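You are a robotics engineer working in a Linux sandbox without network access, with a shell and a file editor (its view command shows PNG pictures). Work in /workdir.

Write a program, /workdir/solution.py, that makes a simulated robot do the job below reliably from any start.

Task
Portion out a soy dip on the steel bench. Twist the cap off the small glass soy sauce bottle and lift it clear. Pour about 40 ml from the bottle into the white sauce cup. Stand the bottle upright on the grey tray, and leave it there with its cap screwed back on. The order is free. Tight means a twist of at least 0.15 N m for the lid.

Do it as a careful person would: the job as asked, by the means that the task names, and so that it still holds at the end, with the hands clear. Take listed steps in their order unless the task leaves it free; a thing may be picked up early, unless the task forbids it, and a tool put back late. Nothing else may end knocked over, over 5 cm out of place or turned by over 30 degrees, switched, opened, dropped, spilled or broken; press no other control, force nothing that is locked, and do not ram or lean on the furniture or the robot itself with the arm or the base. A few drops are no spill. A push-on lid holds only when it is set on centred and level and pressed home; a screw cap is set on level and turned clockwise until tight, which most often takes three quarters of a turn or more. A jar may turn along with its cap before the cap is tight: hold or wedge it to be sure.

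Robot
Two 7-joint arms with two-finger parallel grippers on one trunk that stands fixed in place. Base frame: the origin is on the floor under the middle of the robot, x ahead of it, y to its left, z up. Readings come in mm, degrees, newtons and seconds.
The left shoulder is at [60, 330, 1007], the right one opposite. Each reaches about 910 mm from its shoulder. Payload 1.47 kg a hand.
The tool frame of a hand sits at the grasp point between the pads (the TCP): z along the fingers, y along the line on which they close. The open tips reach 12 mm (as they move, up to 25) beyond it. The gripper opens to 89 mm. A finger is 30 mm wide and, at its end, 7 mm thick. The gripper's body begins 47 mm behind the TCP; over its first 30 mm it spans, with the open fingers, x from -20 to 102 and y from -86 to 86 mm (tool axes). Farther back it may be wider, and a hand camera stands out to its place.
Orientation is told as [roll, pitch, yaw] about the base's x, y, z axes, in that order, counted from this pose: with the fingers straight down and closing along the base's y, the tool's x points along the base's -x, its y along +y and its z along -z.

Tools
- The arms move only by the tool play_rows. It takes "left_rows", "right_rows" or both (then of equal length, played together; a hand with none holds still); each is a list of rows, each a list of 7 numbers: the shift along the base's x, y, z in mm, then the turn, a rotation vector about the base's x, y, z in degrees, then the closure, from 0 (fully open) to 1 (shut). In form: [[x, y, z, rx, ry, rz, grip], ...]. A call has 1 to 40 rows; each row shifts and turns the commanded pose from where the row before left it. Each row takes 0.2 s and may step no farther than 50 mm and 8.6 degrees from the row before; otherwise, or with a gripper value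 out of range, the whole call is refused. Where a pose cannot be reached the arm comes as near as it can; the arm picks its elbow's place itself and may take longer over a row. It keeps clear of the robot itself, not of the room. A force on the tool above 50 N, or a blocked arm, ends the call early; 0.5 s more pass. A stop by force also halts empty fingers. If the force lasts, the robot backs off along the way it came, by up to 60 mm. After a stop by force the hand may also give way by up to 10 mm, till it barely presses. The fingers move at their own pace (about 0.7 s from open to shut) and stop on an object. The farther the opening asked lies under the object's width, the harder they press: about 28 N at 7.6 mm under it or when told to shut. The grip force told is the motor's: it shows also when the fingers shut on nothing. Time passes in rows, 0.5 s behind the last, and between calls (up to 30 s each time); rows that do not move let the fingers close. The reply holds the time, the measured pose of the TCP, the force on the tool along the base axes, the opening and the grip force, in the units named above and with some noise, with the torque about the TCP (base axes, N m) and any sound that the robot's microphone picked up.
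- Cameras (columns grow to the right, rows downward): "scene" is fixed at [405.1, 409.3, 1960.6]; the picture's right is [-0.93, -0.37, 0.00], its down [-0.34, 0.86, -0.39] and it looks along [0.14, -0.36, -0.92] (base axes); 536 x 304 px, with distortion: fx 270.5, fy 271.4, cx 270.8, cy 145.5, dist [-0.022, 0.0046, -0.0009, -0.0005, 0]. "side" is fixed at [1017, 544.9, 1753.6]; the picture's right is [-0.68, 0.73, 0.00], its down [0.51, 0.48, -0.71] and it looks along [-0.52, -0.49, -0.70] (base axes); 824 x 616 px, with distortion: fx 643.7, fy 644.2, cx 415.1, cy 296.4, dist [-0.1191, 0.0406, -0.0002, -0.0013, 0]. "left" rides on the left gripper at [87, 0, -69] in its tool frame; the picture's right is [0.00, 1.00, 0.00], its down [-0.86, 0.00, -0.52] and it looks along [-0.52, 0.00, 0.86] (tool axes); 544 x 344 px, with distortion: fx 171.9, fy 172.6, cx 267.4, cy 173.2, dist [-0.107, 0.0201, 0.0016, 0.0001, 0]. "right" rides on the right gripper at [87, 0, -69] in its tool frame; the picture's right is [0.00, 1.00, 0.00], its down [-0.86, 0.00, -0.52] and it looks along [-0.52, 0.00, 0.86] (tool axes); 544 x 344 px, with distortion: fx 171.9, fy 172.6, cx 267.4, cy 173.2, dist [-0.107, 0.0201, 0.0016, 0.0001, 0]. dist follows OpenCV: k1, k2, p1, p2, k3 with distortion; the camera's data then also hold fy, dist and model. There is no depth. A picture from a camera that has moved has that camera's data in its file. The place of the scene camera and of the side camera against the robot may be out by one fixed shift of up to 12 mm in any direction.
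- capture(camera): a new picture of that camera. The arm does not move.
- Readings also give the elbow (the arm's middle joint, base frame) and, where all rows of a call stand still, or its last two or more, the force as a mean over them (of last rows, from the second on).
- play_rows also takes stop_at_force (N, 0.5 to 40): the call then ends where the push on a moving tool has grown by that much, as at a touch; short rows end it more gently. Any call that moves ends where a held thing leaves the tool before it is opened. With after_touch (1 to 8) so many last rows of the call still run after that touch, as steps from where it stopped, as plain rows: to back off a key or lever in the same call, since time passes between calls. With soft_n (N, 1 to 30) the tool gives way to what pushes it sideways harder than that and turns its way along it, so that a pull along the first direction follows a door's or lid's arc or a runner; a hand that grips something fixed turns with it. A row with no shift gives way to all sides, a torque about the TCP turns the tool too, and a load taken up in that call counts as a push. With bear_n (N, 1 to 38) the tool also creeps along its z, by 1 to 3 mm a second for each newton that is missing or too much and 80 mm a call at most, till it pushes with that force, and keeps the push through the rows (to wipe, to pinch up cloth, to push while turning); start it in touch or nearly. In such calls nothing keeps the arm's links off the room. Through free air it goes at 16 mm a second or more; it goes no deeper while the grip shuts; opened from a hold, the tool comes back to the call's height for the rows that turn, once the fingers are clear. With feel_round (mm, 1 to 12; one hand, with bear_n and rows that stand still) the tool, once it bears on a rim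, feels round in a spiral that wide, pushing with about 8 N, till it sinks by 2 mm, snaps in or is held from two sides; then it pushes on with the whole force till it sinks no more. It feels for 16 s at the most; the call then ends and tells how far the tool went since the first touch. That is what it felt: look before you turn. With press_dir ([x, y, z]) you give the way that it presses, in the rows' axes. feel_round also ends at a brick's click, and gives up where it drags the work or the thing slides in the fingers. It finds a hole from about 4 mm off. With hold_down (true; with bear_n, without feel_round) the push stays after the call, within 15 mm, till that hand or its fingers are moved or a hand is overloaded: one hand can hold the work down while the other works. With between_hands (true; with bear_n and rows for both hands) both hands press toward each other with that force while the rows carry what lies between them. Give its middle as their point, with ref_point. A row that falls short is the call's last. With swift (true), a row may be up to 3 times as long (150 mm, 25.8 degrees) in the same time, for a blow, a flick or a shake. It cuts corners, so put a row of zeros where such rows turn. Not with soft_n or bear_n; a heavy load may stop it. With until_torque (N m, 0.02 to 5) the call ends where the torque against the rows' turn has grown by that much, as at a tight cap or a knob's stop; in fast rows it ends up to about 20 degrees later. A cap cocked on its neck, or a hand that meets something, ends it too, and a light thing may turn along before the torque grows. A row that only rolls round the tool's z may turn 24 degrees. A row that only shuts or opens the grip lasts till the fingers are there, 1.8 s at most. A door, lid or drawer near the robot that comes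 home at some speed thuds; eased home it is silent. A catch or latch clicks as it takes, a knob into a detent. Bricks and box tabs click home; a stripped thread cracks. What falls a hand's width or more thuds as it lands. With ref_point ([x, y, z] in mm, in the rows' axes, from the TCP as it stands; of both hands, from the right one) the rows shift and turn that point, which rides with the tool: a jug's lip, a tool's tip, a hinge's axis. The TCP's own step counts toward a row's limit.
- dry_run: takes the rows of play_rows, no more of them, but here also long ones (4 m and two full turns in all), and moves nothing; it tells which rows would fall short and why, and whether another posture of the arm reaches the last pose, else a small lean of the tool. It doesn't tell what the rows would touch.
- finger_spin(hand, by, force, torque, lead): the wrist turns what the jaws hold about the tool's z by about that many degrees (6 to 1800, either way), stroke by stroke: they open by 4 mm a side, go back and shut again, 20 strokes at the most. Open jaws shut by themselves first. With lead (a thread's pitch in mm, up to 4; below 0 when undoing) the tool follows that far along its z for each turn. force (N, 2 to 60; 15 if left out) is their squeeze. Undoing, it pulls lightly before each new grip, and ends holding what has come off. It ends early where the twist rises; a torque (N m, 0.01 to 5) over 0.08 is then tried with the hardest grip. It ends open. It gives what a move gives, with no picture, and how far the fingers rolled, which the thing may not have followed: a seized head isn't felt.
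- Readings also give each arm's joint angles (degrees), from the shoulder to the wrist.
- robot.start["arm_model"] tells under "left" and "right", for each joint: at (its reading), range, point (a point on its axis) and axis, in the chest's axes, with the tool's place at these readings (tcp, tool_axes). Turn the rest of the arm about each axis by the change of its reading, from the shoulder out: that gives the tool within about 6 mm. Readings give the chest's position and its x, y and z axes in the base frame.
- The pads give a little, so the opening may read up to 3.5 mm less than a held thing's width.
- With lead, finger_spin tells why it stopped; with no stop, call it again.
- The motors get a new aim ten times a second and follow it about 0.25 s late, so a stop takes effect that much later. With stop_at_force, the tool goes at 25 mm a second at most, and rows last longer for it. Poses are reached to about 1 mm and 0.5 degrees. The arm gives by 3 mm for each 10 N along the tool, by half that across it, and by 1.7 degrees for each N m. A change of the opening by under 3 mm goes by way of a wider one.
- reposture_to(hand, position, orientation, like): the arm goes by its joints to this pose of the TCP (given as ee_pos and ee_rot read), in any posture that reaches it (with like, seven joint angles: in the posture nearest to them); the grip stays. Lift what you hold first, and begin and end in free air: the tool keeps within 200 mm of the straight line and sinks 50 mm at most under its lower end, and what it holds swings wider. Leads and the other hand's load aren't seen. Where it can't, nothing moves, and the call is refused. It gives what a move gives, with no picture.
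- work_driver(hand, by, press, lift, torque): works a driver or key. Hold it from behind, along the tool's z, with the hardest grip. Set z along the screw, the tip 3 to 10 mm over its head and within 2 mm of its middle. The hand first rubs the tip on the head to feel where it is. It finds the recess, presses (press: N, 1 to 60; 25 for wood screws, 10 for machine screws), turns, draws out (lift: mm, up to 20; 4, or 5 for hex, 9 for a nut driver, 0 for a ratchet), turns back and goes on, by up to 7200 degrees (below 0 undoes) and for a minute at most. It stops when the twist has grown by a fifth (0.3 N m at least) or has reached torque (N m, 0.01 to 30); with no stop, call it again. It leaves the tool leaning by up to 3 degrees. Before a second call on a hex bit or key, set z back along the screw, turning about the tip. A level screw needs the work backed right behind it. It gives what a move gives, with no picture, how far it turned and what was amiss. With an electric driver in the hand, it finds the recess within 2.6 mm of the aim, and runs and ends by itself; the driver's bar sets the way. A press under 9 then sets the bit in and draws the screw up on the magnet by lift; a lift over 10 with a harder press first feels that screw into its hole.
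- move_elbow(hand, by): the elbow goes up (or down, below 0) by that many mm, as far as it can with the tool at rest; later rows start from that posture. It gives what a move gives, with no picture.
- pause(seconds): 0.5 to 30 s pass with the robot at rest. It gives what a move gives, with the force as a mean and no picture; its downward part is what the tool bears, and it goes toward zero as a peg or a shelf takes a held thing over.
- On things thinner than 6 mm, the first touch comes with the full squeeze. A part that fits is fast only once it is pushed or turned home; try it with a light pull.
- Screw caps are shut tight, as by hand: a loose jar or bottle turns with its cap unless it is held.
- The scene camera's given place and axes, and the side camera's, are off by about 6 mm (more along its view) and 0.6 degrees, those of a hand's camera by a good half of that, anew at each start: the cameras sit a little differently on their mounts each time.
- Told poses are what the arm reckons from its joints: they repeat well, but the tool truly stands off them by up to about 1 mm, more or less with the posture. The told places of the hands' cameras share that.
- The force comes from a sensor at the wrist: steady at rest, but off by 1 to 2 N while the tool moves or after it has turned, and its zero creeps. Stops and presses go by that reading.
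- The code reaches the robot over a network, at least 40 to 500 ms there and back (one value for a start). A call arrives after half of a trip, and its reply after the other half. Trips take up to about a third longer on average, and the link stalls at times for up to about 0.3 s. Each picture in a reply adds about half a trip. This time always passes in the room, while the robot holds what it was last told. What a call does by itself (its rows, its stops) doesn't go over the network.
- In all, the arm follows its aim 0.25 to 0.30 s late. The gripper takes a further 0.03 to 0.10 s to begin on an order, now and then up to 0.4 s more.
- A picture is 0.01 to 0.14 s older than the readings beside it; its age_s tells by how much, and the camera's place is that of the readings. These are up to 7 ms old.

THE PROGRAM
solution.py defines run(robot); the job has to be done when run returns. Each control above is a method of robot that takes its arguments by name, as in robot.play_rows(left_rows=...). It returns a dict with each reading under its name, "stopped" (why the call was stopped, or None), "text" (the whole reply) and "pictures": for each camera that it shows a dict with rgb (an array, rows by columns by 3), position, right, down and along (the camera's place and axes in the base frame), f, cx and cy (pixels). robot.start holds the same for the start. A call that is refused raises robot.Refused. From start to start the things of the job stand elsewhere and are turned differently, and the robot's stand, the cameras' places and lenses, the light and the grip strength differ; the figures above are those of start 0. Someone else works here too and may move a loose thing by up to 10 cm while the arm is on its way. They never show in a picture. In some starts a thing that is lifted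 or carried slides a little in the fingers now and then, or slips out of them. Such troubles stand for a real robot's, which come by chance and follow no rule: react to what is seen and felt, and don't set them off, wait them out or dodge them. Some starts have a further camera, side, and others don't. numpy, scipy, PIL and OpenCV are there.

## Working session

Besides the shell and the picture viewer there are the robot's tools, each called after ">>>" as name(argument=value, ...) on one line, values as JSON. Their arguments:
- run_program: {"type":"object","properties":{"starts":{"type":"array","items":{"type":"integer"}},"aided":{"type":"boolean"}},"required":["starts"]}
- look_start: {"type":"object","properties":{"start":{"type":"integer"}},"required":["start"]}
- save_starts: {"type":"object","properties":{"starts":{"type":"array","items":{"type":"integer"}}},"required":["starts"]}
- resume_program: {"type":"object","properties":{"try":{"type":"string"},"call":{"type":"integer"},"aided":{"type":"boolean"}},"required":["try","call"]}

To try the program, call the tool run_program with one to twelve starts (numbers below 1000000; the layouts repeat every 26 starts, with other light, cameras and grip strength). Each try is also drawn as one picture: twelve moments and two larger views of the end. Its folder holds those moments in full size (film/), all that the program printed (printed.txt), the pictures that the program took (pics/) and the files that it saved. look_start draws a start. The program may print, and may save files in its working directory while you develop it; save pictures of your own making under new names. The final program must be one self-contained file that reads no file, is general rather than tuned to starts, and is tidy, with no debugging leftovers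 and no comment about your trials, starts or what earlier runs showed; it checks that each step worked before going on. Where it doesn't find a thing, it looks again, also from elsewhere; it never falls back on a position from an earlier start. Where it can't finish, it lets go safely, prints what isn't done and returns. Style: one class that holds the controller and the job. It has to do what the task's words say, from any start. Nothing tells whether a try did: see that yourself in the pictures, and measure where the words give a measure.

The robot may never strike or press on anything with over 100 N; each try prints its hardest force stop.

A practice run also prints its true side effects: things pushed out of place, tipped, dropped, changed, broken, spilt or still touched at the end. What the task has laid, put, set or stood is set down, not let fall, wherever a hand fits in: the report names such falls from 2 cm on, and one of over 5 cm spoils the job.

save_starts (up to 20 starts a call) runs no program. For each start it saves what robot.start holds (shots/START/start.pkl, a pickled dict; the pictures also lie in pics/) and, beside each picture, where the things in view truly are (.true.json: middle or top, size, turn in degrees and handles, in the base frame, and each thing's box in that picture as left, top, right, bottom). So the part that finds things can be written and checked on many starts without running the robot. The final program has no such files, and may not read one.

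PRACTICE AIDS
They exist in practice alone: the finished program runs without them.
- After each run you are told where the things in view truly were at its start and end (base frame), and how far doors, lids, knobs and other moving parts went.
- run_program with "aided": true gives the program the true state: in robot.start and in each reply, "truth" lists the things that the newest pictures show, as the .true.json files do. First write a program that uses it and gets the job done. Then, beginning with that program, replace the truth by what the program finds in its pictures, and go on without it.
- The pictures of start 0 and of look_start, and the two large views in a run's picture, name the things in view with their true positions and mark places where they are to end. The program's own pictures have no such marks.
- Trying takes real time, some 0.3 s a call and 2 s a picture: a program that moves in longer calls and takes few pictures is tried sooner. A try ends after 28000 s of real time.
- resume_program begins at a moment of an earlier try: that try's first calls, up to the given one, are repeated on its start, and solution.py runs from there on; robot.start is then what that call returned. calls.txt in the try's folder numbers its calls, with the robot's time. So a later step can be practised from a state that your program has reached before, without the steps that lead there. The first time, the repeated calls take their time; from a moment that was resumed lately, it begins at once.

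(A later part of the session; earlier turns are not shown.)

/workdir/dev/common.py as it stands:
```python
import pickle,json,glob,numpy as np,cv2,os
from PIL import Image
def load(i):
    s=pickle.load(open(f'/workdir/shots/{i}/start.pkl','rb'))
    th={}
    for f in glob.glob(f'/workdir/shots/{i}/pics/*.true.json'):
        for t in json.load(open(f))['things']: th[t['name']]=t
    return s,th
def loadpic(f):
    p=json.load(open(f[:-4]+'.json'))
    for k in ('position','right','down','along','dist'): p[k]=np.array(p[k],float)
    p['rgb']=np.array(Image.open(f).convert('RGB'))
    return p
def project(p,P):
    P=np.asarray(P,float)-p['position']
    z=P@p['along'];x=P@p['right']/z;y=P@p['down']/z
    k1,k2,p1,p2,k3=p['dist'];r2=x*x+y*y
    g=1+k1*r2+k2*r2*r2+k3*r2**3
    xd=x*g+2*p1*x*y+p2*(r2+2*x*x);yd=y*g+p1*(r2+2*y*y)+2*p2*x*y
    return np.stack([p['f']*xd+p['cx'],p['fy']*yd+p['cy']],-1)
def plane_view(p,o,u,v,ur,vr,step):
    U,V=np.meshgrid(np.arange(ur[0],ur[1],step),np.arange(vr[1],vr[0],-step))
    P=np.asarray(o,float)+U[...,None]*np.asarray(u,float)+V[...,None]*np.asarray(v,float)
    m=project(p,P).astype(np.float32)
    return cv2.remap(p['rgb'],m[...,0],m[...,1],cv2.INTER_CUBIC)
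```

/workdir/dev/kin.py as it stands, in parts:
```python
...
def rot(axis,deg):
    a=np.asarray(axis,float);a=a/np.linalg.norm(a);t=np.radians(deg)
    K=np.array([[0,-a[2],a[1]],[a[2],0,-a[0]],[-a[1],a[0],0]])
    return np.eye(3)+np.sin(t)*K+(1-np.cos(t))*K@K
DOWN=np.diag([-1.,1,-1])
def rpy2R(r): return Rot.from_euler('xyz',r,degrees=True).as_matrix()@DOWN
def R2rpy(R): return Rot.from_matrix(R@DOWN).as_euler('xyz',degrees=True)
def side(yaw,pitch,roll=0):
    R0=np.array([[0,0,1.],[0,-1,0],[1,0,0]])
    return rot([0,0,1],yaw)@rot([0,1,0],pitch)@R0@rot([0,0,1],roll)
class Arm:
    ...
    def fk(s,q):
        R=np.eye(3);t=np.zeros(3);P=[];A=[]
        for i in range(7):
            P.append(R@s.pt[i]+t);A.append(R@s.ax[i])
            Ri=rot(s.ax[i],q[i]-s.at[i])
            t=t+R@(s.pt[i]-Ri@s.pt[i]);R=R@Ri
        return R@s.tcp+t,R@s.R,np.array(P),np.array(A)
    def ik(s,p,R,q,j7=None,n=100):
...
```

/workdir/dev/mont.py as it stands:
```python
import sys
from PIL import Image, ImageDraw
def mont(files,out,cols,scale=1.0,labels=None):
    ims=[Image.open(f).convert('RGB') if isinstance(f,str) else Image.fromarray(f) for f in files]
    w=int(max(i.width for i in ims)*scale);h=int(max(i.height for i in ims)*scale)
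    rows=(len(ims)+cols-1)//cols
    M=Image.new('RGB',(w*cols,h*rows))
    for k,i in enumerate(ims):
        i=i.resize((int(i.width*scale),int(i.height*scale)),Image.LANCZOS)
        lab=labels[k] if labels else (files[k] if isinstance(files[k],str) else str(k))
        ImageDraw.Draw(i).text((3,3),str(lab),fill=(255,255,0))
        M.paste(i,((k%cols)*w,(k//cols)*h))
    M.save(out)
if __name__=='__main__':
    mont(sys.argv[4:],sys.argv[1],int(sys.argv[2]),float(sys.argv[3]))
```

```bash
cd /workdir; cat > dev/base.py <<'E'
np.set_printoptions(precision=2,suppress=True,linewidth=200)
class Dev:
    def __init__(s,robot):
        s.r=robot;s.last=robot.start
        s.grip={h:0.0 if robot.start[h+'_width']>85 else 1.0 for h in('left','right')}
        s.th={}
        s.note(robot.start)
    def note(s,r):
        s.last=r
        for t in r.get('truth') or []:
            if isinstance(t,dict): s.th[t['name']]=t
        return r
    def pose(s,h): return np.array(s.last[h+'_ee_pos'],float),rpy2R(s.last[h+'_ee_rot'])
    def show(s,h,tag=''):
        r=s.last
        print(tag,'t',r['time_s'],h,r[h+'_ee_pos'],r[h+'_ee_rot'],'F',r[h+'_ft_force'],r[h+'_wrist_torque'],'w',r[h+'_width'],r[h+'_finger_force'],'q',r[h+'_joint angles'],r['stopped'],list(r['pictures']))
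    def rows(s,h,p,R=None,v=30,w=7,grip=None):
        p0,R0=s.pose(h)
        if R is None:R=R0
        if grip is not None:s.grip[h]=grip
        d=np.asarray(p,float)-p0;rv=Rot.from_matrix(R@R0.T).as_rotvec(degrees=True)
        n=int(max(1,np.ceil(np.linalg.norm(d)/v),np.ceil(np.linalg.norm(rv)/w)))
        return [[*map(float,d/n),*map(float,rv/n),s.grip[h]]]*n
    def move(s,h,p,R=None,v=30,w=7,grip=None,tag='',**k):
        rows=s.rows(h,p,R,v,w,grip)
        for i in range(0,len(rows),40):
            s.note(s.r.play_rows(**{h+'_rows':rows[i:i+40]},**k))
        s.show(h,tag);return s.last
    def hold(s,h,grip,n=1,**k):
        s.grip[h]=grip
        s.note(s.r.play_rows(**{h+'_rows':[[0,0,0,0,0,0,grip]]*n},**k));s.show(h,'grip');return s.last
    def repost(s,h,p,R,like=None):
        k={} if like is None else {'like':[float(x) for x in like]}
        s.note(s.r.reposture_to(hand=h,position=[float(x) for x in p],orientation=[float(x) for x in R2rpy(R)],**k));s.show(h,'repost');return s.last
    def cap(s,c):
        r=s.r.capture(camera=c)
        for t in r.get('truth') or []:
            if isinstance(t,dict): s.th[t['name']]=t
        return r
E
cat > dev/e1.py <<'E'
def run(robot):
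    d=Dev(robot)
    print(robot.start.get('truth'))
    print([a for a in dir(robot) if not a.startswith('_')])
    r=robot.dry_run(right_rows=[[100,-100,0,0,0,0,0],[900,0,0,0,0,0,0]]);print(r)
    r=d.move('right',[350,-300,1275]);print(r['text']);print(r.keys())
    r=d.cap('right');print(r['text'],r.keys())
    r=d.repost('right',[520,-200,1200],side(16,20),[-60,30,80,130,-160,40,120]);print(r['text'])
    d.cap('left');d.cap('right');d.cap('side')
    d.hold('right',0,10);print(d.last['text'])
    d.hold('right',0,20)
    b=np.array([577,53,1020.]);R=side(36,10);a=np.array([np.cos(np.radians(36)),np.sin(np.radians(36)),0])
    d.move('right',b-a*130+[0,0,100],side(36,15));d.cap('right')
    d.move('right',b-a*110,R);d.cap('right');d.cap('side')
    d.move('right',b-a*60,R);d.cap('right')
    d.move('right',b,R,v=10);d.cap('right');d.cap('left');d.cap('side');d.cap('scene')
    d.hold('right',1,2);d.cap('right')
    print(d.th)
    for i in range(3):
        print(robot.pause(seconds=2)['text'])
E
cat dev/kin.py dev/base.py dev/e1.py > solution.py
```

```text
(no output)
```

>>> run_program(starts=[0], aided=true)

```text
start 0: the program ran to its end; ended at 33 s after 26 calls; force stops 0; side effects: soy is still touched; picture: runs/003_start0/film.png
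truly, at the start (base frame, mm): soy sauce bottle middle [577.0, 53.0, 1031.0], turned 80.0 degrees; sauce cup middle [633.0, -220.0, 964.0], turned -4.0 degrees; service tray middle [676.0, 302.0, 950.0], turned -90.0 degrees; lid middle [577.0, 53.0, 1117.0], turned 80.0 degrees
truly, at the end (base frame, mm): soy sauce bottle middle [577.0, 53.0, 1031.0], turned 81.0 degrees; sauce cup middle [633.0, -220.0, 964.0], turned -4.0 degrees; service tray middle [676.0, 302.0, 950.0], turned -90.0 degrees; lid middle [577.0, 53.0, 1117.0], turned 81.0 degrees; tongs middle [880.0, -85.0, 955.0], turned -87.0 degrees; dish lid middle [875.0, 270.0, 987.0], turned -92.0 degrees; firm tofu block middle [875.0, 270.0, 957.0], turned -92.0 degrees; long dish middle [875.0, 270.0, 958.0], turned -92.0 degrees; dish lid middle [1000.0, -60.0, 987.0], turned -89.0 degrees; pumpkin slice middle [999.0, -60.0, 956.0], turned -89.0 degrees; long dish middle [1000.0, -60.0, 958.0], turned -89.0 degrees
6.0], 'yaw': -89.0, 'tilt': 0, 'foot_top_z': [940.0, 976.0]}, 'pumpkin slice': {'name': 'pumpkin slice', 'centre': [999.0, -60.0, 956.0], 'size': [185.0, 51.0, 24.0], 'yaw': -89.0, 'tilt': 0, 'foot_top_z': [944.0, 968.0]}}
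time_s: 27.9
left_ee_pos: [349.2, 176.5, 1234.2]
left_ee_rot: [0.0, 0.0, 0.0]
left_ft_force: [-0.2, 0.0, 0.0]
left_mean force: [-0.18, 0.12, -0.01]
left_wrist_torque: [-0.01, -0.03, 0.0]
left_width: 88.9
left_finger_force: 0.0
left_joint angles: [59.8, -21.9, -21.3, 91.4, -8.2, 108.9, -142.7]
left_elbow: [43.9, 394.9, 1296.9]
right_ee_pos: [577.2, 53.1, 1020.3]
right_ee_rot: [0.2, 80.0, -144.0]
right_ft_force: [-0.5, 0.7, 0.0]
right_mean force: [-0.45, 0.61, -0.02]
right_wrist_torque: [-0.07, 0.02, 0.0]
right_width: 44.0
right_finger_force: 28.0
right_joint angles: [-96.0, -37.0, 120.7, 129.2, -11.7, -54.8, 37.0]
right_elbow: [126.0, -137.9, 1225.2]
chest position: [-0.1, -0.0, 1006.9]
chest axes: [[1.0, 0.0, 0.0], [0.0, 1.0, 0.0], [0.0, 0.0, 1.0]]
time_s: 30.5
left_ee_pos: [349.2, 176.5, 1234.2]
left_ee_rot: [0.0, 0.0, 0.0]
left_ft_force: [-0.2, 0.2, 0.0]
left_mean force: [-0.17, 0.15, 0.0]
left_wrist_torque: [-0.03, -0.03, -0.01]
left_width: 88.9
left_finger_force: 0.0
left_joint angles: [59.8, -21.9, -21.3, 91.4, -8.2, 108.9, -142.7]
left_elbow: [43.9, 394.9, 1296.9]
right_ee_pos: [577.2, 53.1, 1020.3]
right_ee_rot: [0.2, 80.0, -144.0]
right_ft_force: [-0.6, 0.6, 0.0]
right_mean force: [-0.48, 0.66, 0.01]
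right_wrist_torque: [-0.07, 0.01, -0.01]
right_width: 44.0
right_finger_force: 28.5
right_joint angles: [-96.0, -37.0, 120.7, 129.2, -11.7, -54.8, 37.0]
right_elbow: [126.0, -137.9, 1225.2]
chest position: [-0.1, -0.0, 1006.9]
chest axes: [[1.0, 0.0, 0.0], [0.0, 1.0, 0.0], [0.0, 0.0, 1.0]]
time_s: 33.1
left_ee_pos: [349.2, 176.5, 1234.2]
left_ee_rot: [0.0, 0.0, 0.0]
left_ft_force: [-0.2, 0.0, 0.0]
left_mean force: [-0.14, 0.13, -0.01]
left_wrist_torque: [0.0, -0.03, 0.0]
left_width: 88.9
left_finger_force: 0.1
left_joint angles: [59.8, -21.9, -21.3, 91.4, -8.2, 108.9, -142.7]
left_elbow: [43.9, 394.9, 1296.9]
right_ee_pos: [577.2, 53.1, 1020.3]
right_ee_rot: [0.2, 80.0, -144.0]
right_ft_force: [-0.6, 0.7, 0.0]
right_mean force: [-0.5, 0.67, -0.03]
right_wrist_torque: [-0.07, 0.02, -0.02]
right_width: 44.0
right_finger_force: 27.9
right_joint angles: [-96.0, -37.0, 120.7, 129.2, -11.7, -54.8, 37.0]
right_elbow: [126.0, -137.9, 1225.2]
chest position: [-0.1, -0.0, 1006.9]
chest axes: [[1.0, 0.0, 0.0], [0.0, 1.0, 0.0], [0.0, 0.0, 1.0]]
```

```bash
cd /workdir; ls runs/003_start0 runs/003_start0/pics | head -60; grep -v '^left_\|^chest' runs/003_start0/printed.txt | cut -c1-700 | head -60
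```

```text
runs/003_start0:
calls.txt
film
film.png
pics
printed.txt
solution.py

runs/003_start0/pics:
000_left.json
000_left.png
000_right.json
000_right.png
000_scene.json
000_scene.png
000_side.json
000_side.png
003_right.json
003_right.png
006_left.json
006_left.png
007_right.json
007_right.png
008_side.json
008_side.png
013_right.json
013_right.png
015_right.json
015_right.png
016_side.json
016_side.png
019_right.json
019_right.png
021_right.json
021_right.png
022_left.json
022_left.png
023_side.json
023_side.png
024_scene.json
024_scene.png
026_right.json
026_right.png
[{'name': 'soy sauce bottle', 'centre': [577.0, 53.0, 1031.0], 'size': [46.0, 46.0, 183.0], 'yaw': 80.0, 'tilt': 0, 'foot_top_z': [940.0, 1123.0]}, {'name': 'sauce cup', 'centre': [633.0, -220.0, 964.0], 'size': [82.0, 80.0, 48.0], 'yaw': -4.0, 'tilt': 0, 'foot_top_z': [940.0, 988.0]}, {'name': 'service tray', 'centre': [676.0, 302.0, 950.0], 'size': [380.0, 270.0, 20.0], 'yaw': -90.0, 'tilt': 0, 'foot_top_z': [940.0, 960.0]}, {'name': 'lid', 'centre': [577.0, 53.0, 1117.0], 'size': [28.0, 28.0, 18.0], 'yaw': 80.0, 'tilt': 0, 'foot_top_z': [1108.0, 1126.0]}]
['Refused', 'start']
{'stopped': None, 'text': 'right hand would fall short: row 2 (row 2: the arm is stretched; short by 786.0 mm and 0.0 degrees; no clear posture reaches the last pose from here)', 'right hand would fall short': 'row 2 (row 2: the arm is stretched; short by 786.0 mm and 0.0 degrees; no clear posture reaches the last pose from here)', 'truth': [{'name': 'soy sauce bottle', 'centre': [577.0, 53.0, 1031.0], 'size': [46.0, 46.0, 183.0], 'yaw': 80.0, 'tilt': 0, 'foot_top_z': [940.0, 1123.0]}, {'name': 'sauce cup', 'centre': [633.0, -220.0, 964.0], 'size': [82.0, 80.0, 48.0], 'yaw': -4.0, 'tilt': 0, 'foot_top_z': [940.0, 988.0]},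 {'name': 'service tray', 'centre': [676.0, 302.0, 950.0], 'size': [380
 t 2.1 right [349.4, -300.3, 1274.7] [0.2, 0.0, 0.0] F [0.1, 0.4, -0.2] [-0.05, 0.03, -0.01] w 88.9 0.2 q [32.0, -22.5, -15.9, 84.5, -6.6, 117.1, -165.7] None []
time_s: 2.1
right_ee_pos: [349.4, -300.3, 1274.7]
right_ee_rot: [0.2, 0.0, 0.0]
right_ft_force: [0.1, 0.4, -0.2]
right_wrist_torque: [-0.05, 0.03, -0.01]
right_width: 88.9
right_finger_force: 0.2
right_joint angles: [32.0, -22.5, -15.9, 84.5, -6.6, 117.1, -165.7]
right_elbow: [11.9, -377.0, 1297.1]
right joints allow a turn about the tool's z of: [360.0, -10.0]
dict_keys(['stopped', 'text', 'time_s', 'left_ee_pos', 'left_ee_rot', 'left_ft_force', 'left_wrist_torque', 'left_width', 'left_finger_force', 'left_joint angles', 'left_elbow', 'right_ee_pos', 'right_ee_rot', 'right_ft_force', 'right_wrist_torque', 'right_width', 'right_finger_force', 'right_joint angles', 'right_elbow', "right joints allow a turn about the tool's z of", 'chest position', 'chest axes', 'truth', 'pictures'])
taken dict_keys(['stopped', 'text', 'taken', 'truth', 'pictures'])
repost t 8.5 right [519.9, -200.2, 1200.0] [-0.1, 70.0, -164.0] F [-0.2, 0.5, -0.1] [-0.09, 0.0, 0.01] w 88.9 0.1 q [-16.1, -27.4, 11.5, 126.2, -113.3, -24.5, 112.8] None []
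time_s: 8.5
right_ee_pos: [519.9, -200.2, 1200.0]
right_ee_rot: [-0.1, 70.0, -164.0]
right_ft_force: [-0.2, 0.5, -0.1]
right_wrist_torque: [-0.09, 0.0, 0.01]
right_width: 88.9
right_finger_force: 0.1
right_joint angles: [-16.1, -27.4, 11.5, 126.2, -113.3, -24.5, 112.8]
right_elbow: [-22.9, -294.9, 1290.9]
grip t 11.5 right [520.0, -200.1, 1200.2] [0.0, 70.0, -163.9] F [-0.1, 0.4, 0.0] [-0.08, 0.02, 0.03] w 88.9 0.1 q [-16.2, -27.4, 11.6, 126.1, -113.4, -24.5, 112.9] None []
time_s: 11.5
right_ee_pos: [520.0, -200.1, 1200.2]
right_ee_rot: [0.0, 70.0, -163.9]
right_ft_force: [-0.1, 0.4, 0.0]
right_mean force: [-0.24, 0.41, -0.1]
right_wrist_torque: [-0.08, 0.02, 0.03]
right_width: 88.9
right_finger_force: 0.1
right_joint angles: [-16.2, -27.4, 11.6, 126.1, -113.4, -24.5, 112.9]
right_elbow: [-21.7, -294.9, 1291.0]
right joints allow a turn about the tool's z of: [70.0, -350.0]
grip t 16.1 right [520.0, -200.1, 1200.2] [0.0, 70.0, -163.9] F [-0.2, 0.4, -0.1] [-0.09, 0.01, 0.02] w 88.9 0.0 q [-16.2, -27.4, 11.6, 126.1, -113.4, -24.5, 112.9] None []
 t 18.2 right [472.1, -24.2, 1119.6] [0.7, 75.0, -143.4] F [-0.2, 0.4, 0.0] [-0.08, 0.02, 0.02] w 88.9 0.1 q [-20.2, -25.0, 41.2, 150.3, -36.6, -36.4, 42.6] None []
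 t 19.9 right [487.9, -11.5, 1020.5] [-1.1, 79.9, -145.1] F [0.1, -0.1, 0.1] [-0.07, 0.04, 0.08] w 88.9 0.0 q [-78.9, -21.9, 109.4, 152.7, -8.4, -62.5, 23.8] None []
 t 21.2 right [528.2, 18.5, 1019.6] [-1.1, 79.9, -144.9] F [-0.4, 0.5, 0.0] [-0.07, 0.01, 0.01] w 88.9 0.0 q [-87.9, -29.6, 115.7, 142.2, -10.5, -59.6, 30.9] None []
 t 23.3 right [577.7, 52.9, 1020.5] [0.5, 80.0, -143.8] F [-0.1, 0.1, 0.3] [-0.08, 0.05, 0.05] w 88.9 0.1 q [-96.0, -37.1, 120.7, 129.1, -11.6, -54.8, 36.9] None []
grip t 25.2 right [577.2, 53.1, 1020.3] [0.2, 80.0, -144.0] F [-0.3, 0.6, 0.1] [-0.08, 0.02, 0.02] w 44.0 27.2 q [-96.0, -37.0, 120.7, 129.2, -11.7, -54.8, 37.0] None []
{'soy sauce bottle': {'name': 'soy sauce bottle', 'centre': [577.0, 53.0, 1031.0], 'size': [46.0, 46.0, 183.0], 'yaw': 81.0, 'tilt': 0, 'foot_top_z': [940.0, 1123.0]}, 'sauce cup': {'name': 'sauce cup', 'centre': [633.0, -220.0, 964.0], 'size': [82.0, 80.0, 48.0], 'yaw': -4.0, 'tilt': 0, 'foot_top_z': [940.0, 988.0]}, 'service tray': {'name': 'service tray', 'centre': [676.0, 302.0, 950.0], 'size': [380.0, 270.0, 20.0], 'yaw': -90.0, 'tilt': 0, 'foot_top_z': [940.0, 960.0]}, 'lid': {'name': 'lid', 'centre': [577.0, 53.0, 1117.0], 'size': [28.0, 28.0, 18.0], 'yaw': 81.0, 'tilt': 0, 'foot_top_z': [1108.0, 1126.0]}, 'corn cob piece': {'name': 'corn cob piece', 'centre': [874.0, -307.0, 957.0], 
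time_s: 27.9
right_ee_pos: [577.2, 53.1, 1020.3]
right_ee_rot: [0.2, 80.0, -144.0]
right_ft_force: [-0.5, 0.7, 0.0]
right_mean force: [-0.45, 0.61, -0.02]
right_wrist_torque: [-0.07, 0.02, 0.0]
right_width: 44.0
right_finger_force: 28.0
right_joint angles: [-96.0, -37.0, 120.7, 129.2, -11.7, -54.8, 37.0]
right_elbow: [126.0, -137.9, 1225.2]
time_s: 30.5
right_ee_pos: [577.2, 53.1, 1020.3]
right_ee_rot: [0.2, 80.0, -144.0]
right_ft_force: [-0.6, 0.6, 0.0]
right_mean force: [-0.48, 0.66, 0.01]
```

View /workdir/runs/003_start0/film.png

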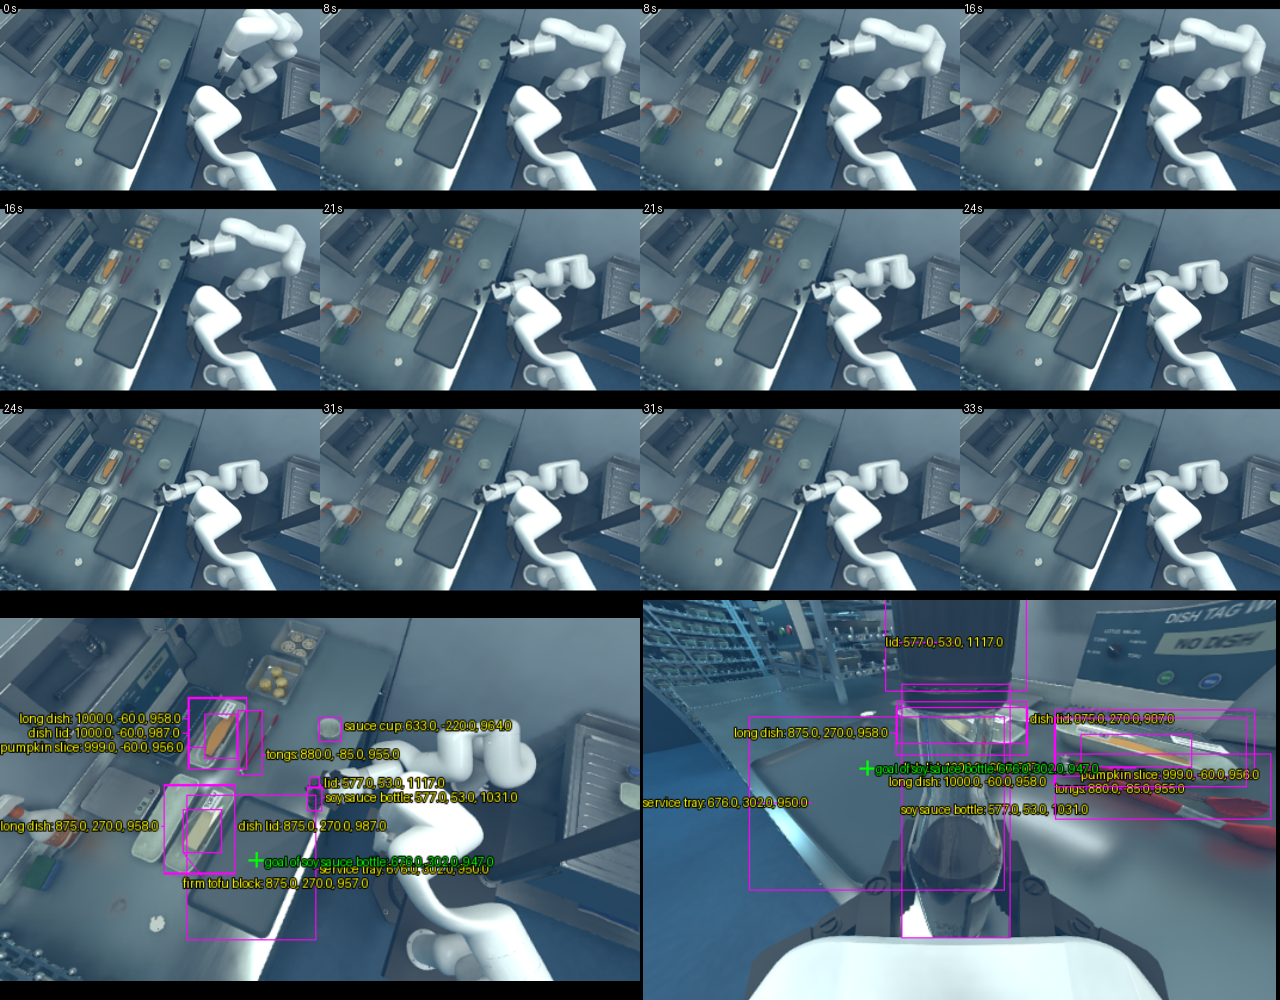

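```bash
cd /workdir; P=runs/003_start0/pics; python3 dev/mont.py v/a.png 3 1 $P/{003_right,006_left,007_right,013_right,015_right,019_right,021_right,022_left,026_right}.png; python3 - <<'E'
from PIL import Image
P='runs/003_start0/pics/'
M=Image.new('RGB',(1600,800))
M.paste(Image.open(P+'023_side.png').crop((280,80,600,400)).resize((800,800),Image.LANCZOS),(0,0))
M.paste(Image.open(P+'008_side.png').crop((200,0,520,320)).resize((800,800),Image.LANCZOS),(800,0))
M.save('v/b.png')
E
```

```text
(no output)
```

View /workdir/v/a.png

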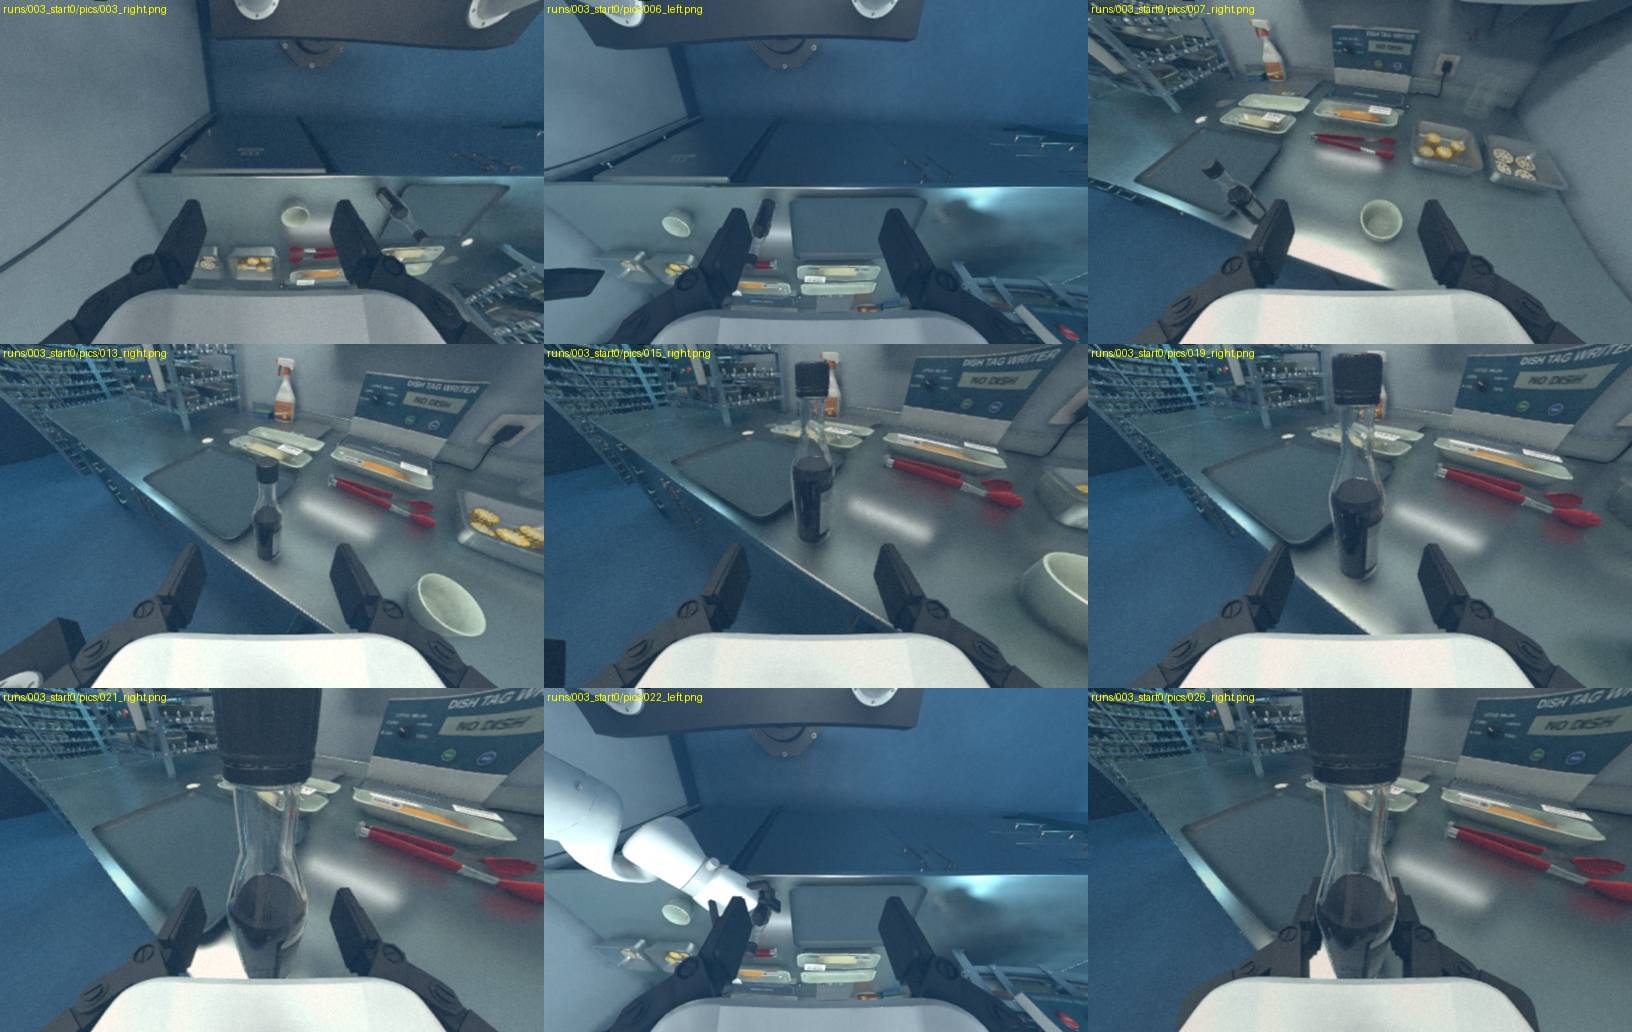

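View /workdir/v/b.png

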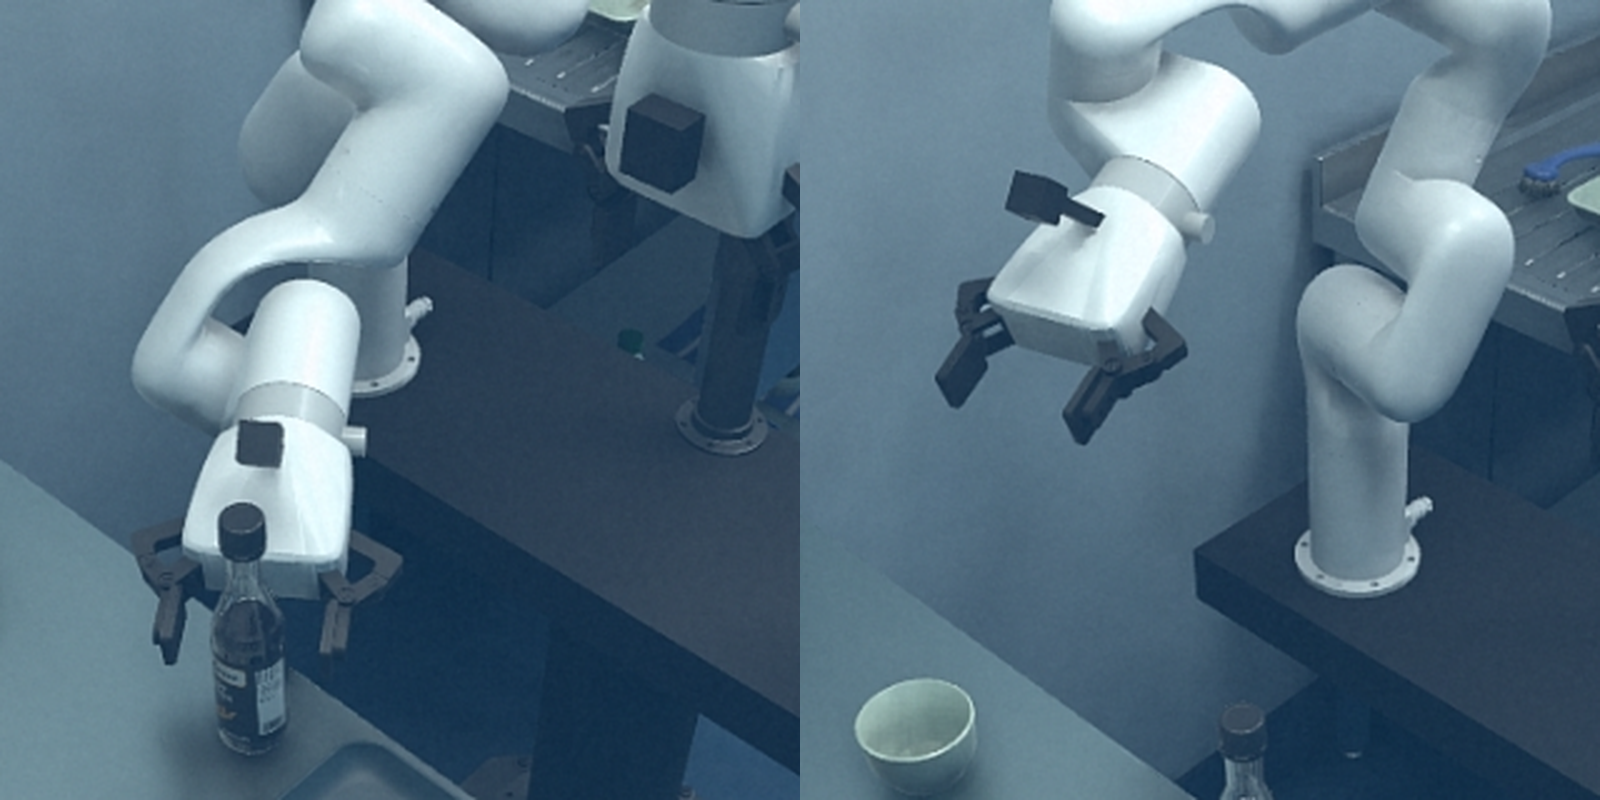

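```bash
cd /workdir; cat > /tmp/a.py <<'E'
import sys;sys.path.insert(0,'dev')
from common import *
from kin import *
np.set_printoptions(precision=1,suppress=True,linewidth=200)
s,th=load(0)
A=Arm(s['arm_model']['right'],np.array(s['chest position']))
Q=[[37.8, -14.8, 3.4, 79.0, 1.0, 115.7, -138.5],[32.0, -22.5, -15.9, 84.5, -6.6, 117.1, -165.7],None,[-16.2, -27.4, 11.6, 126.1, -113.4, -24.5, 112.9],[-20.2, -25.0, 41.2, 150.3, -36.6, -36.4, 42.6],[-78.9, -21.9, 109.4, 152.7, -8.4, -62.5, 23.8],[-87.9, -29.6, 115.7, 142.2, -10.5, -59.6, 30.9],[-96.0, -37.1, 120.7, 129.1, -11.6, -54.8, 36.9]]
for a,b in zip(Q,Q[1:]):
    if a is None or b is None: continue
    p0,R0,_,_=A.fk(a);p1,R1,P,_=A.fk(b)
    rv=Rot.from_matrix(R1@R0.T).as_rotvec();q=a
    for t in np.linspace(0,1,20):
        q,e=A.ik(p0+(p1-p0)*t,Rot.from_rotvec(rv*t).as_matrix()@R0,q)
    print(p1,q,np.array(b),P[4])
E
python3 /tmp/a.py
```

```text
[ 349.3 -300.4 1274.4] [  31.9  -22.5  -15.8   84.5   -6.6  117.1 -165.7] [  32.   -22.5  -15.9   84.5   -6.6  117.1 -165.7] [ 276.  -319.7 1521.3]
[ 472.2  -24.2 1119.5] [-19.7 -24.9  40.9 150.4 -36.3 -36.3  42.2] [-20.2 -25.   41.2 150.3 -36.6 -36.4  42.6] [ 297.6 -214.3 1129.7]
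[ 487.7  -11.4 1020.1] [-79.6 -21.2 110.4 152.7  -8.  -62.4  22.9] [-78.9 -21.9 109.4 152.7  -8.4 -62.5  23.8] [ 299.5 -186.4  994.9]
[ 528.    18.8 1019.3] [-88.1 -29.3 116.  142.2 -10.4 -59.6  30.5] [-87.9 -29.6 115.7 142.2 -10.5 -59.6  30.9] [ 345.7 -162.9  998.4]
[ 577.3   53.2 1020.3] [-96.3 -36.8 121.1 129.1 -11.5 -54.7  36.4] [-96.  -37.1 120.7 129.1 -11.6 -54.8  36.9] [ 398.3 -132.1 1003.2]
```

```bash
cd /workdir; cat > dev/sim1.py <<'E'
import sys;sys.path.insert(0,'dev')
from common import *
from kin import *
np.set_printoptions(precision=0,suppress=True,linewidth=220)
s,th=load(0)
A=Arm(s['arm_model']['right'],np.array(s['chest position']))
SH=np.array([60,-330.])
def hd(y): return np.array([np.cos(np.radians(y)),np.sin(np.radians(y)),0])
def bear(p): return np.degrees(np.arctan2(p[1]+330,p[0]-60))
def follow(q,p1,R1):
    p0,R0,_,_=A.fk(q);rv=Rot.from_matrix(R1@R0.T).as_rotvec()
    n=int(max(np.linalg.norm(p1-p0)/15,np.linalg.norm(rv)/0.06))+1
    mw=1e9;me=0;ml=1e9;mdq=0
    for t in np.arange(1,n+1)/n:
        q0=q
        q,e=A.ik(p0+(p1-p0)*t,Rot.from_rotvec(rv*t).as_matrix()@R0,q,n=20)
        P=A.fk(q)[2];mw=min(mw,P[4][2]-940);me=max(me,e);ml=min(ml,np.minimum(q-A.range[:,0],A.range[:,1]-q).min());mdq=max(mdq,abs(q-q0).max())
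    return q,mw,me,ml,mdq
def seq(b,c,w,q,dy,verb=False,pp=30,dyp=0):
    out=[]
    yb=bear(b)+dy;a=hd(yb);B=np.r_[b[:2],1028]
    yw=bear(w)+dy;W=np.r_[w[:2],1035]
    wp=[('G0',B-110*a+[0,0,110],side(yb,15)),('G1',B-70*a,side(yb,5)),('G2',B,side(yb,5)),('L',B+[0,0,85],side(yb,5)),('W1',W+[0,0,80],side(yw,5)),('W',W,side(yw,5)),('W1',W+[0,0,80],side(yw,5))]
    yc=bear(c)+dyp;a=hd(yc);l=np.cross([0,0,1],a)
    C=np.r_[c[:2],988]
    def pour(t,h):
        R=rot(a,t)@side(yc,5);ax=rot(a,t)@[0,0,1]
        R=rot(ax,-pp*min(1,t/70))@R
        return C+[0,0,h]-ax*95,R
    wp+=[('P0',*pour(0,220)),('P40',*pour(40,150)),('P70',*pour(70,60)),('P85',*pour(85,35)),('P70',*pour(70,60)),('P40',*pour(40,150)),('P0',*pour(0,220)),wp[4],wp[5],('Rt',W-90*hd(yw),side(yw,5))]
    res=[]
    for n,p,R in wp:
        q,mw,me,ml,mdq=follow(q,p,R);res.append((mw,me,ml,mdq))
        if verb:print('   ',n,q,'wrist h %.0f err %.0f lim %.0f dq %.0f'%(mw,me,ml,mdq),A.fk(q)[2][3])
        if n in('G2','W','P85'): out.append(q[[4,6]])
    res=np.array(res)
    return 'wrist %.0f %s err %.0f %s lim %.0f %s dq %.0f'%(res[:,0].min(),wp[res[:,0].argmin()][0],res[:,1].max(),wp[res[:,1].argmax()][0],res[:,2].min(),wp[res[:,2].argmin()][0],res[:,3].max()),*out
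if __name__=='__main__':
  for j7,dy in((-130,10),(-110,5)):
    q0,e=A.ik(np.array([560,-170,1240.]),side(18+dy,15),[30,0,0,100,140,-10,j7],j7);print(q0,e)
    for i in [0,1,2,5,6,7,11,16,18,20,21,24]:
        s,th=load(i);t=np.array(th['service tray']['centre'])
        w=np.array([min(t[0],605),t[1]]);w[1]=min(w[1],-330+np.sqrt(840**2-(w[0]-60)**2))
        print(i,*seq(np.array(th['soy sauce bottle']['centre']),np.array(th['sauce cup']['centre']),w,q0,dy,verb=i==7))
E
time python3 dev/sim1.py
```

```text
[  80.  -31.  -39.  115.  114.  -22. -130.] 0.0861169374672676
0 wrist 128 W err 25 P40 lim 0 P0 dq 15 [ 158. -162.] [ 147. -148.] [175. -74.] [160. -99.]
1 wrist 129 W err 247 P40 lim 0 P0 dq 42 [ 159. -165.] [ 146. -155.] [174. -75.] [ 159. -100.]
2 wrist 129 W err 2 P40 lim 0 P40 dq 8 [ 156. -126.] [ 151. -122.] [174. -75.] [ 159. -100.]
5 wrist 131 G2 err 0 L lim 0 P40 dq 7 [ 152. -107.] [ 153. -115.] [175. -77.] [ 158. -101.]
6 wrist 131 W err 26 P40 lim 0 P0 dq 16 [ 159. -165.] [ 148. -164.] [175. -76.] [ 159. -101.]
    G0 [  69.    7.  -53.  108.  121.   15. -119.] wrist h 298 err 0 lim 46 dq 4 [ 122. -285. 1294.]
    G1 [  63.   27.  -54.  113.  155.   43. -140.] wrist h 168 err 0 lim 20 dq 7 [ 170. -206. 1254.]
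    G2 [  56.   40.  -50.   95.  156.   39. -132.] wrist h 160 err 0 lim 19 dq 4 [ 213. -174. 1209.]
    L [  57.   34.  -50.   90.  144.   30. -123.] wrist h 173 err 0 lim 21 dq 2 [ 199. -193. 1232.]
    W1 [  75.   37.  -39.   79.  141.   26. -122.] wrist h 237 err 0 lim 30 dq 2 [ 148. -136. 1215.]
    W [  75.   42.  -40.   84.  153.   33. -132.] wrist h 167 err 0 lim 22 dq 2 [ 152. -120. 1197.]
    W1 [  74.   37.  -39.   79.  141.   26. -122.] wrist h 179 err 0 lim 24 dq 2 [ 148. -136. 1215.]
    P0 [ -14.  -23.   22.  139.  173.   23. -165.] wrist h 240 err 17 lim 0 dq 18 [  -4. -294. 1295.]
    P40 [-55. -42.  72. 130. 175.   6. -94.] wrist h 239 err 7 lim 0 dq 9 [  -4. -149. 1234.]
    P70 [-59. -25.  79. 123. 175.  -6. -76.] wrist h 241 err 0 lim 0 dq 2 [  44. -203. 1276.]
    P85 [-45. -15.  66. 125. 174.  -2. -71.] wrist h 255 err 0 lim 0 dq 4 [  56. -259. 1296.]
    P70 [-59. -26.  79. 123. 175.  -6. -76.] wrist h 253 err 0 lim 0 dq 4 [  44. -203. 1276.]
    P40 [-57. -45.  74. 131. 168.   6. -84.] wrist h 229 err 0 lim 1 dq 2 [  -7. -137. 1224.]
    P0 [ -61.  -56.   64.  144.  150.   37. -107.] wrist h 215 err 0 lim 9 dq 3 [  -9. -106. 1191.]
    W1 [-86. -61. 101.  84. 149.  42. -94.] wrist h 202 err 0 lim 22 dq 3 [  92.  -66. 1141.]
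    W [ -86.  -66.  104.   88.  160.   45. -102.] wrist h 133 err 0 lim 15 dq 2 [  90.  -53. 1113.]
    Rt [ -72.  -59.   98.  112.  160.   55. -109.] wrist h 134 err 0 lim 15 dq 5 [  29.  -72. 1153.]
7 wrist 133 W err 17 P0 lim 0 P0 dq 18 [ 156. -132.] [ 153. -132.] [174. -71.] [ 160. -102.]
11 wrist 134 W err 49 P40 lim 0 P0 dq 23 [ 156. -139.] [ 153. -137.] [174. -74.] [ 160. -103.]
16 wrist 129 W err 20 P0 lim 0 P0 dq 16 [ 156. -140.] [ 153. -136.] [175. -74.] [161. -99.]
18 wrist 132 W err 43 P40 lim 0 P0 dq 22 [ 157. -153.] [ 150. -146.] [175. -74.] [ 160. -102.]
20 wrist 137 W err 8 P40 lim 0 W1 dq 12 [ 157. -161.] [ 151. -175.] [175. -81.] [ 157. -106.]
21 wrist 130 W err 32 P40 lim 0 P0 dq 17 [ 159. -165.] [ 151. -157.] [174. -75.] [ 161. -100.]
24 wrist 131 W err 140 P40 lim 0 P0 dq 54 [ 155. -135.] [ 150. -128.] [174. -75.] [ 159. -101.]
[  77.  -28.  -35.  119.   99.  -26. -110.] 0.20923942911691024
0 wrist 62 G1 err 258 W1 lim 0 W1 dq 7 [  5. -54.] [ 16. -94.] [ 43. -28.] [ 16. -94.]
1 wrist 61 G1 err 292 W1 lim 0 W1 dq 8 [  5. -53.] [ 16. -94.] [ 39. -35.] [ 16. -94.]
2 wrist 73 G1 err 271 W1 lim 0 W1 dq 12 [  8. -64.] [ 16. -94.] [ 38. -36.] [ 16. -94.]
5 wrist 79 G1 err 271 W1 lim 0 G0 dq 10 [ 18. -91.] [ 16. -94.] [ 39. -39.] [ 16. -94.]
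6 wrist 64 G1 err 258 W1 lim 0 W1 dq 9 [  6. -55.] [ 16. -94.] [ 38. -38.] [ 16. -94.]
    G0 [129. -28. -93. 120.  39. -29. -60.] wrist h 226 err 0 lim 46 dq 12 [ 189. -407. 1264.]
    G1 [ 145.  -61. -106.  117.    6.  -52.  -61.] wrist h 73 err 0 lim 30 dq 5 [ 304. -441. 1137.]
    G2 [ 156.  -65. -110.   99.    7.  -44.  -63.] wrist h 73 err 0 lim 19 dq 4 [ 329. -397. 1115.]
    L [ 156.  -53. -109.   96.   20.  -38.  -65.] wrist h 90 err 0 lim 19 dq 2 [ 303. -385. 1170.]
    W1 [175. -66. -94.  87.  29. -40. -93.] wrist h 163 err 162 lim 0 dq 4 [ 333. -301. 1121.]
    W [175. -80. -92.  91.  15. -44. -92.] wrist h 119 err 151 lim 0 dq 1 [ 352. -303. 1058.]
    W1 [175. -67. -93.  87.  29. -40. -93.] wrist h 127 err 162 lim 0 dq 1 [ 334. -301. 1120.]
    P0 [116. -70. -69. 147.  32. -76. -85.] wrist h 188 err 0 lim 3 dq 4 [ 221. -551. 1125.]
    P40 [140. -66. -78. 136.  41. -95. -39.] wrist h 174 err 1 lim 0 dq 5 [ 294. -460. 1137.]
    P70 [145. -74. -74. 130.  52. -95. -19.] wrist h 176 err 0 lim 0 dq 2 [ 318. -446. 1099.]
    P85 [142. -81. -69. 132.  51. -91. -12.] wrist h 201 err 0 lim 1 dq 1 [ 317. -467. 1070.]
    P70 [145. -74. -74. 130.  52. -95. -19.] wrist h 197 err 0 lim 0 dq 1 [ 318. -446. 1100.]
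    P40 [139. -62. -79. 136.  43. -93. -36.] wrist h 170 err 0 lim 0 dq 2 [ 286. -458. 1153.]
    P0 [109. -55. -71. 149.  31. -68. -69.] wrist h 165 err 0 lim 3 dq 3 [ 181. -531. 1190.]
    W1 [175. -66. -94.  87.  29. -40. -92.] wrist h 165 err 162 lim 0 dq 4 [ 333. -301. 1122.]
    W [175. -80. -92.  91.  15. -44. -92.] wrist h 119 err 151 lim 0 dq 1 [ 352. -303. 1058.]
    Rt [172. -80. -89. 113.  14. -53. -91.] wrist h 117 err 0 lim 1 dq 3 [ 353. -316. 1059.]
7 wrist 73 G1 err 162 W1 lim 0 W1 dq 12 [  7. -63.] [ 15. -92.] [ 51. -12.] [ 15. -92.]
11 wrist 71 G1 err 162 W1 lim 0 W1 dq 12 [  7. -62.] [ 15. -92.] [ 41. -31.] [ 15. -92.]
16 wrist 70 G1 err 162 W1 lim 0 W1 dq 12 [  7. -61.] [ 15. -92.] [ 47. -20.] [ 15. -92.]
18 wrist 71 G1 err 219 W1 lim 0 W1 dq 9 [  7. -62.] [ 16. -93.] [ 43. -28.] [ 16. -93.]
20 wrist 62 G2 err 249 W1 lim 0 W1 dq 12 [  6. -52.] [ 16. -94.] [ 61. -37.] [ 16. -94.]
21 wrist 62 G1 err 200 W1 lim 0 W1 dq 8 [  5. -53.] [ 16. -93.] [ 40. -33.] [ 16. -93.]
24 wrist 69 G1 err 258 W1 lim 0 W1 dq 11 [  7. -61.] [ 16. -94.] [ 56. -13.] [ 16. -94.]
real	0m8.671s
user	0m8.600s
sys	0m0.115s
```

```bash
cd /workdir; cat >> dev/base.py <<'E'
def hd(y): return np.array([np.cos(np.radians(y)),np.sin(np.radians(y)),0])
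def bear(p): return np.degrees(np.arctan2(p[1]+330,p[0]-60))
def top(y): return rot([0,0,1],y)@DOWN
def mf(d,sec=1.5,tag=''):
    r=d.note(d.r.pause(seconds=sec));print('  mean',tag,r['time_s'],'L',r['left_mean force'],r['left_wrist_torque'],r['left_width'],'R',r['right_mean force'],r['right_wrist_torque'],r['right_width'],extra(r));return r
def extra(r):
    return [l for l in r['text'].split('\n') if not l.startswith(('left_','right_','chest','time_s','right joints','left joints'))]
E
sed -i "s/r\['stopped'\],list(r\['pictures'\]))/extra(r))/" dev/base.py
cat > dev/e2.py <<'E'
def run(robot):
    d=Dev(robot)
    A=Arm(robot.start['arm_model']['right'],np.array(robot.start['chest position']))
    d.move('left',[400,330,1300],top(90))
    d.move('right',[400,-300,1300])
    p=np.array([600,-170,1250.]);R=side(28,15)
    q,e=A.ik(p,R,[30,0,0,100,140,-10,-130],-135);print(q,e)
    d.repost('right',p,R,q);d.cap('right')
    b=np.array(d.th['soy sauce bottle']['centre']);b[2]=1028;y=bear(b)+18;a=hd(y)
    d.move('right',b-a*110+[0,0,150],side(y,15))
    d.move('right',b-a*70,side(y,5));d.cap('right')
    d.move('right',b,side(y,5),v=12);d.move('right',b,side(y,5));mf(d)
    d.hold('right',1,2);d.cap('right');mf(d)
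    d.move('right',b+[0,0,20],v=5);mf(d)
    d.move('right',b+[0,0,80],v=15);mf(d)
    w=np.array([605,290,1035.]);y=bear(w)+15
    d.move('right',w+[0,0,70],side(y,5),v=20);mf(d)
    d.move('right',w+[0,0,10],side(y,5),v=15);mf(d)
    d.move('right',w+[0,0,-15],side(y,5),v=1,stop_at_force=2.5);mf(d);d.cap('right')
    print(d.th['lid'],d.th['soy sauce bottle'])
    c=np.array(d.th['lid']['centre'])
    d.move('left',c+[-30,0,100],top(150));d.cap('left')
    d.move('left',c+[0,0,45],top(150));d.cap('left')
    d.move('left',c+[0,0,8],top(150),v=8);d.move('left',c+[0,0,8],top(150));d.cap('left');d.cap('right');mf(d)
    d.hold('left',0.55);d.cap('right')
    d.hold('left',1);mf(d);d.cap('left');d.cap('right');d.cap('side')
E
cat dev/kin.py dev/base.py dev/e2.py > solution.py
```

```text
(no output)
```

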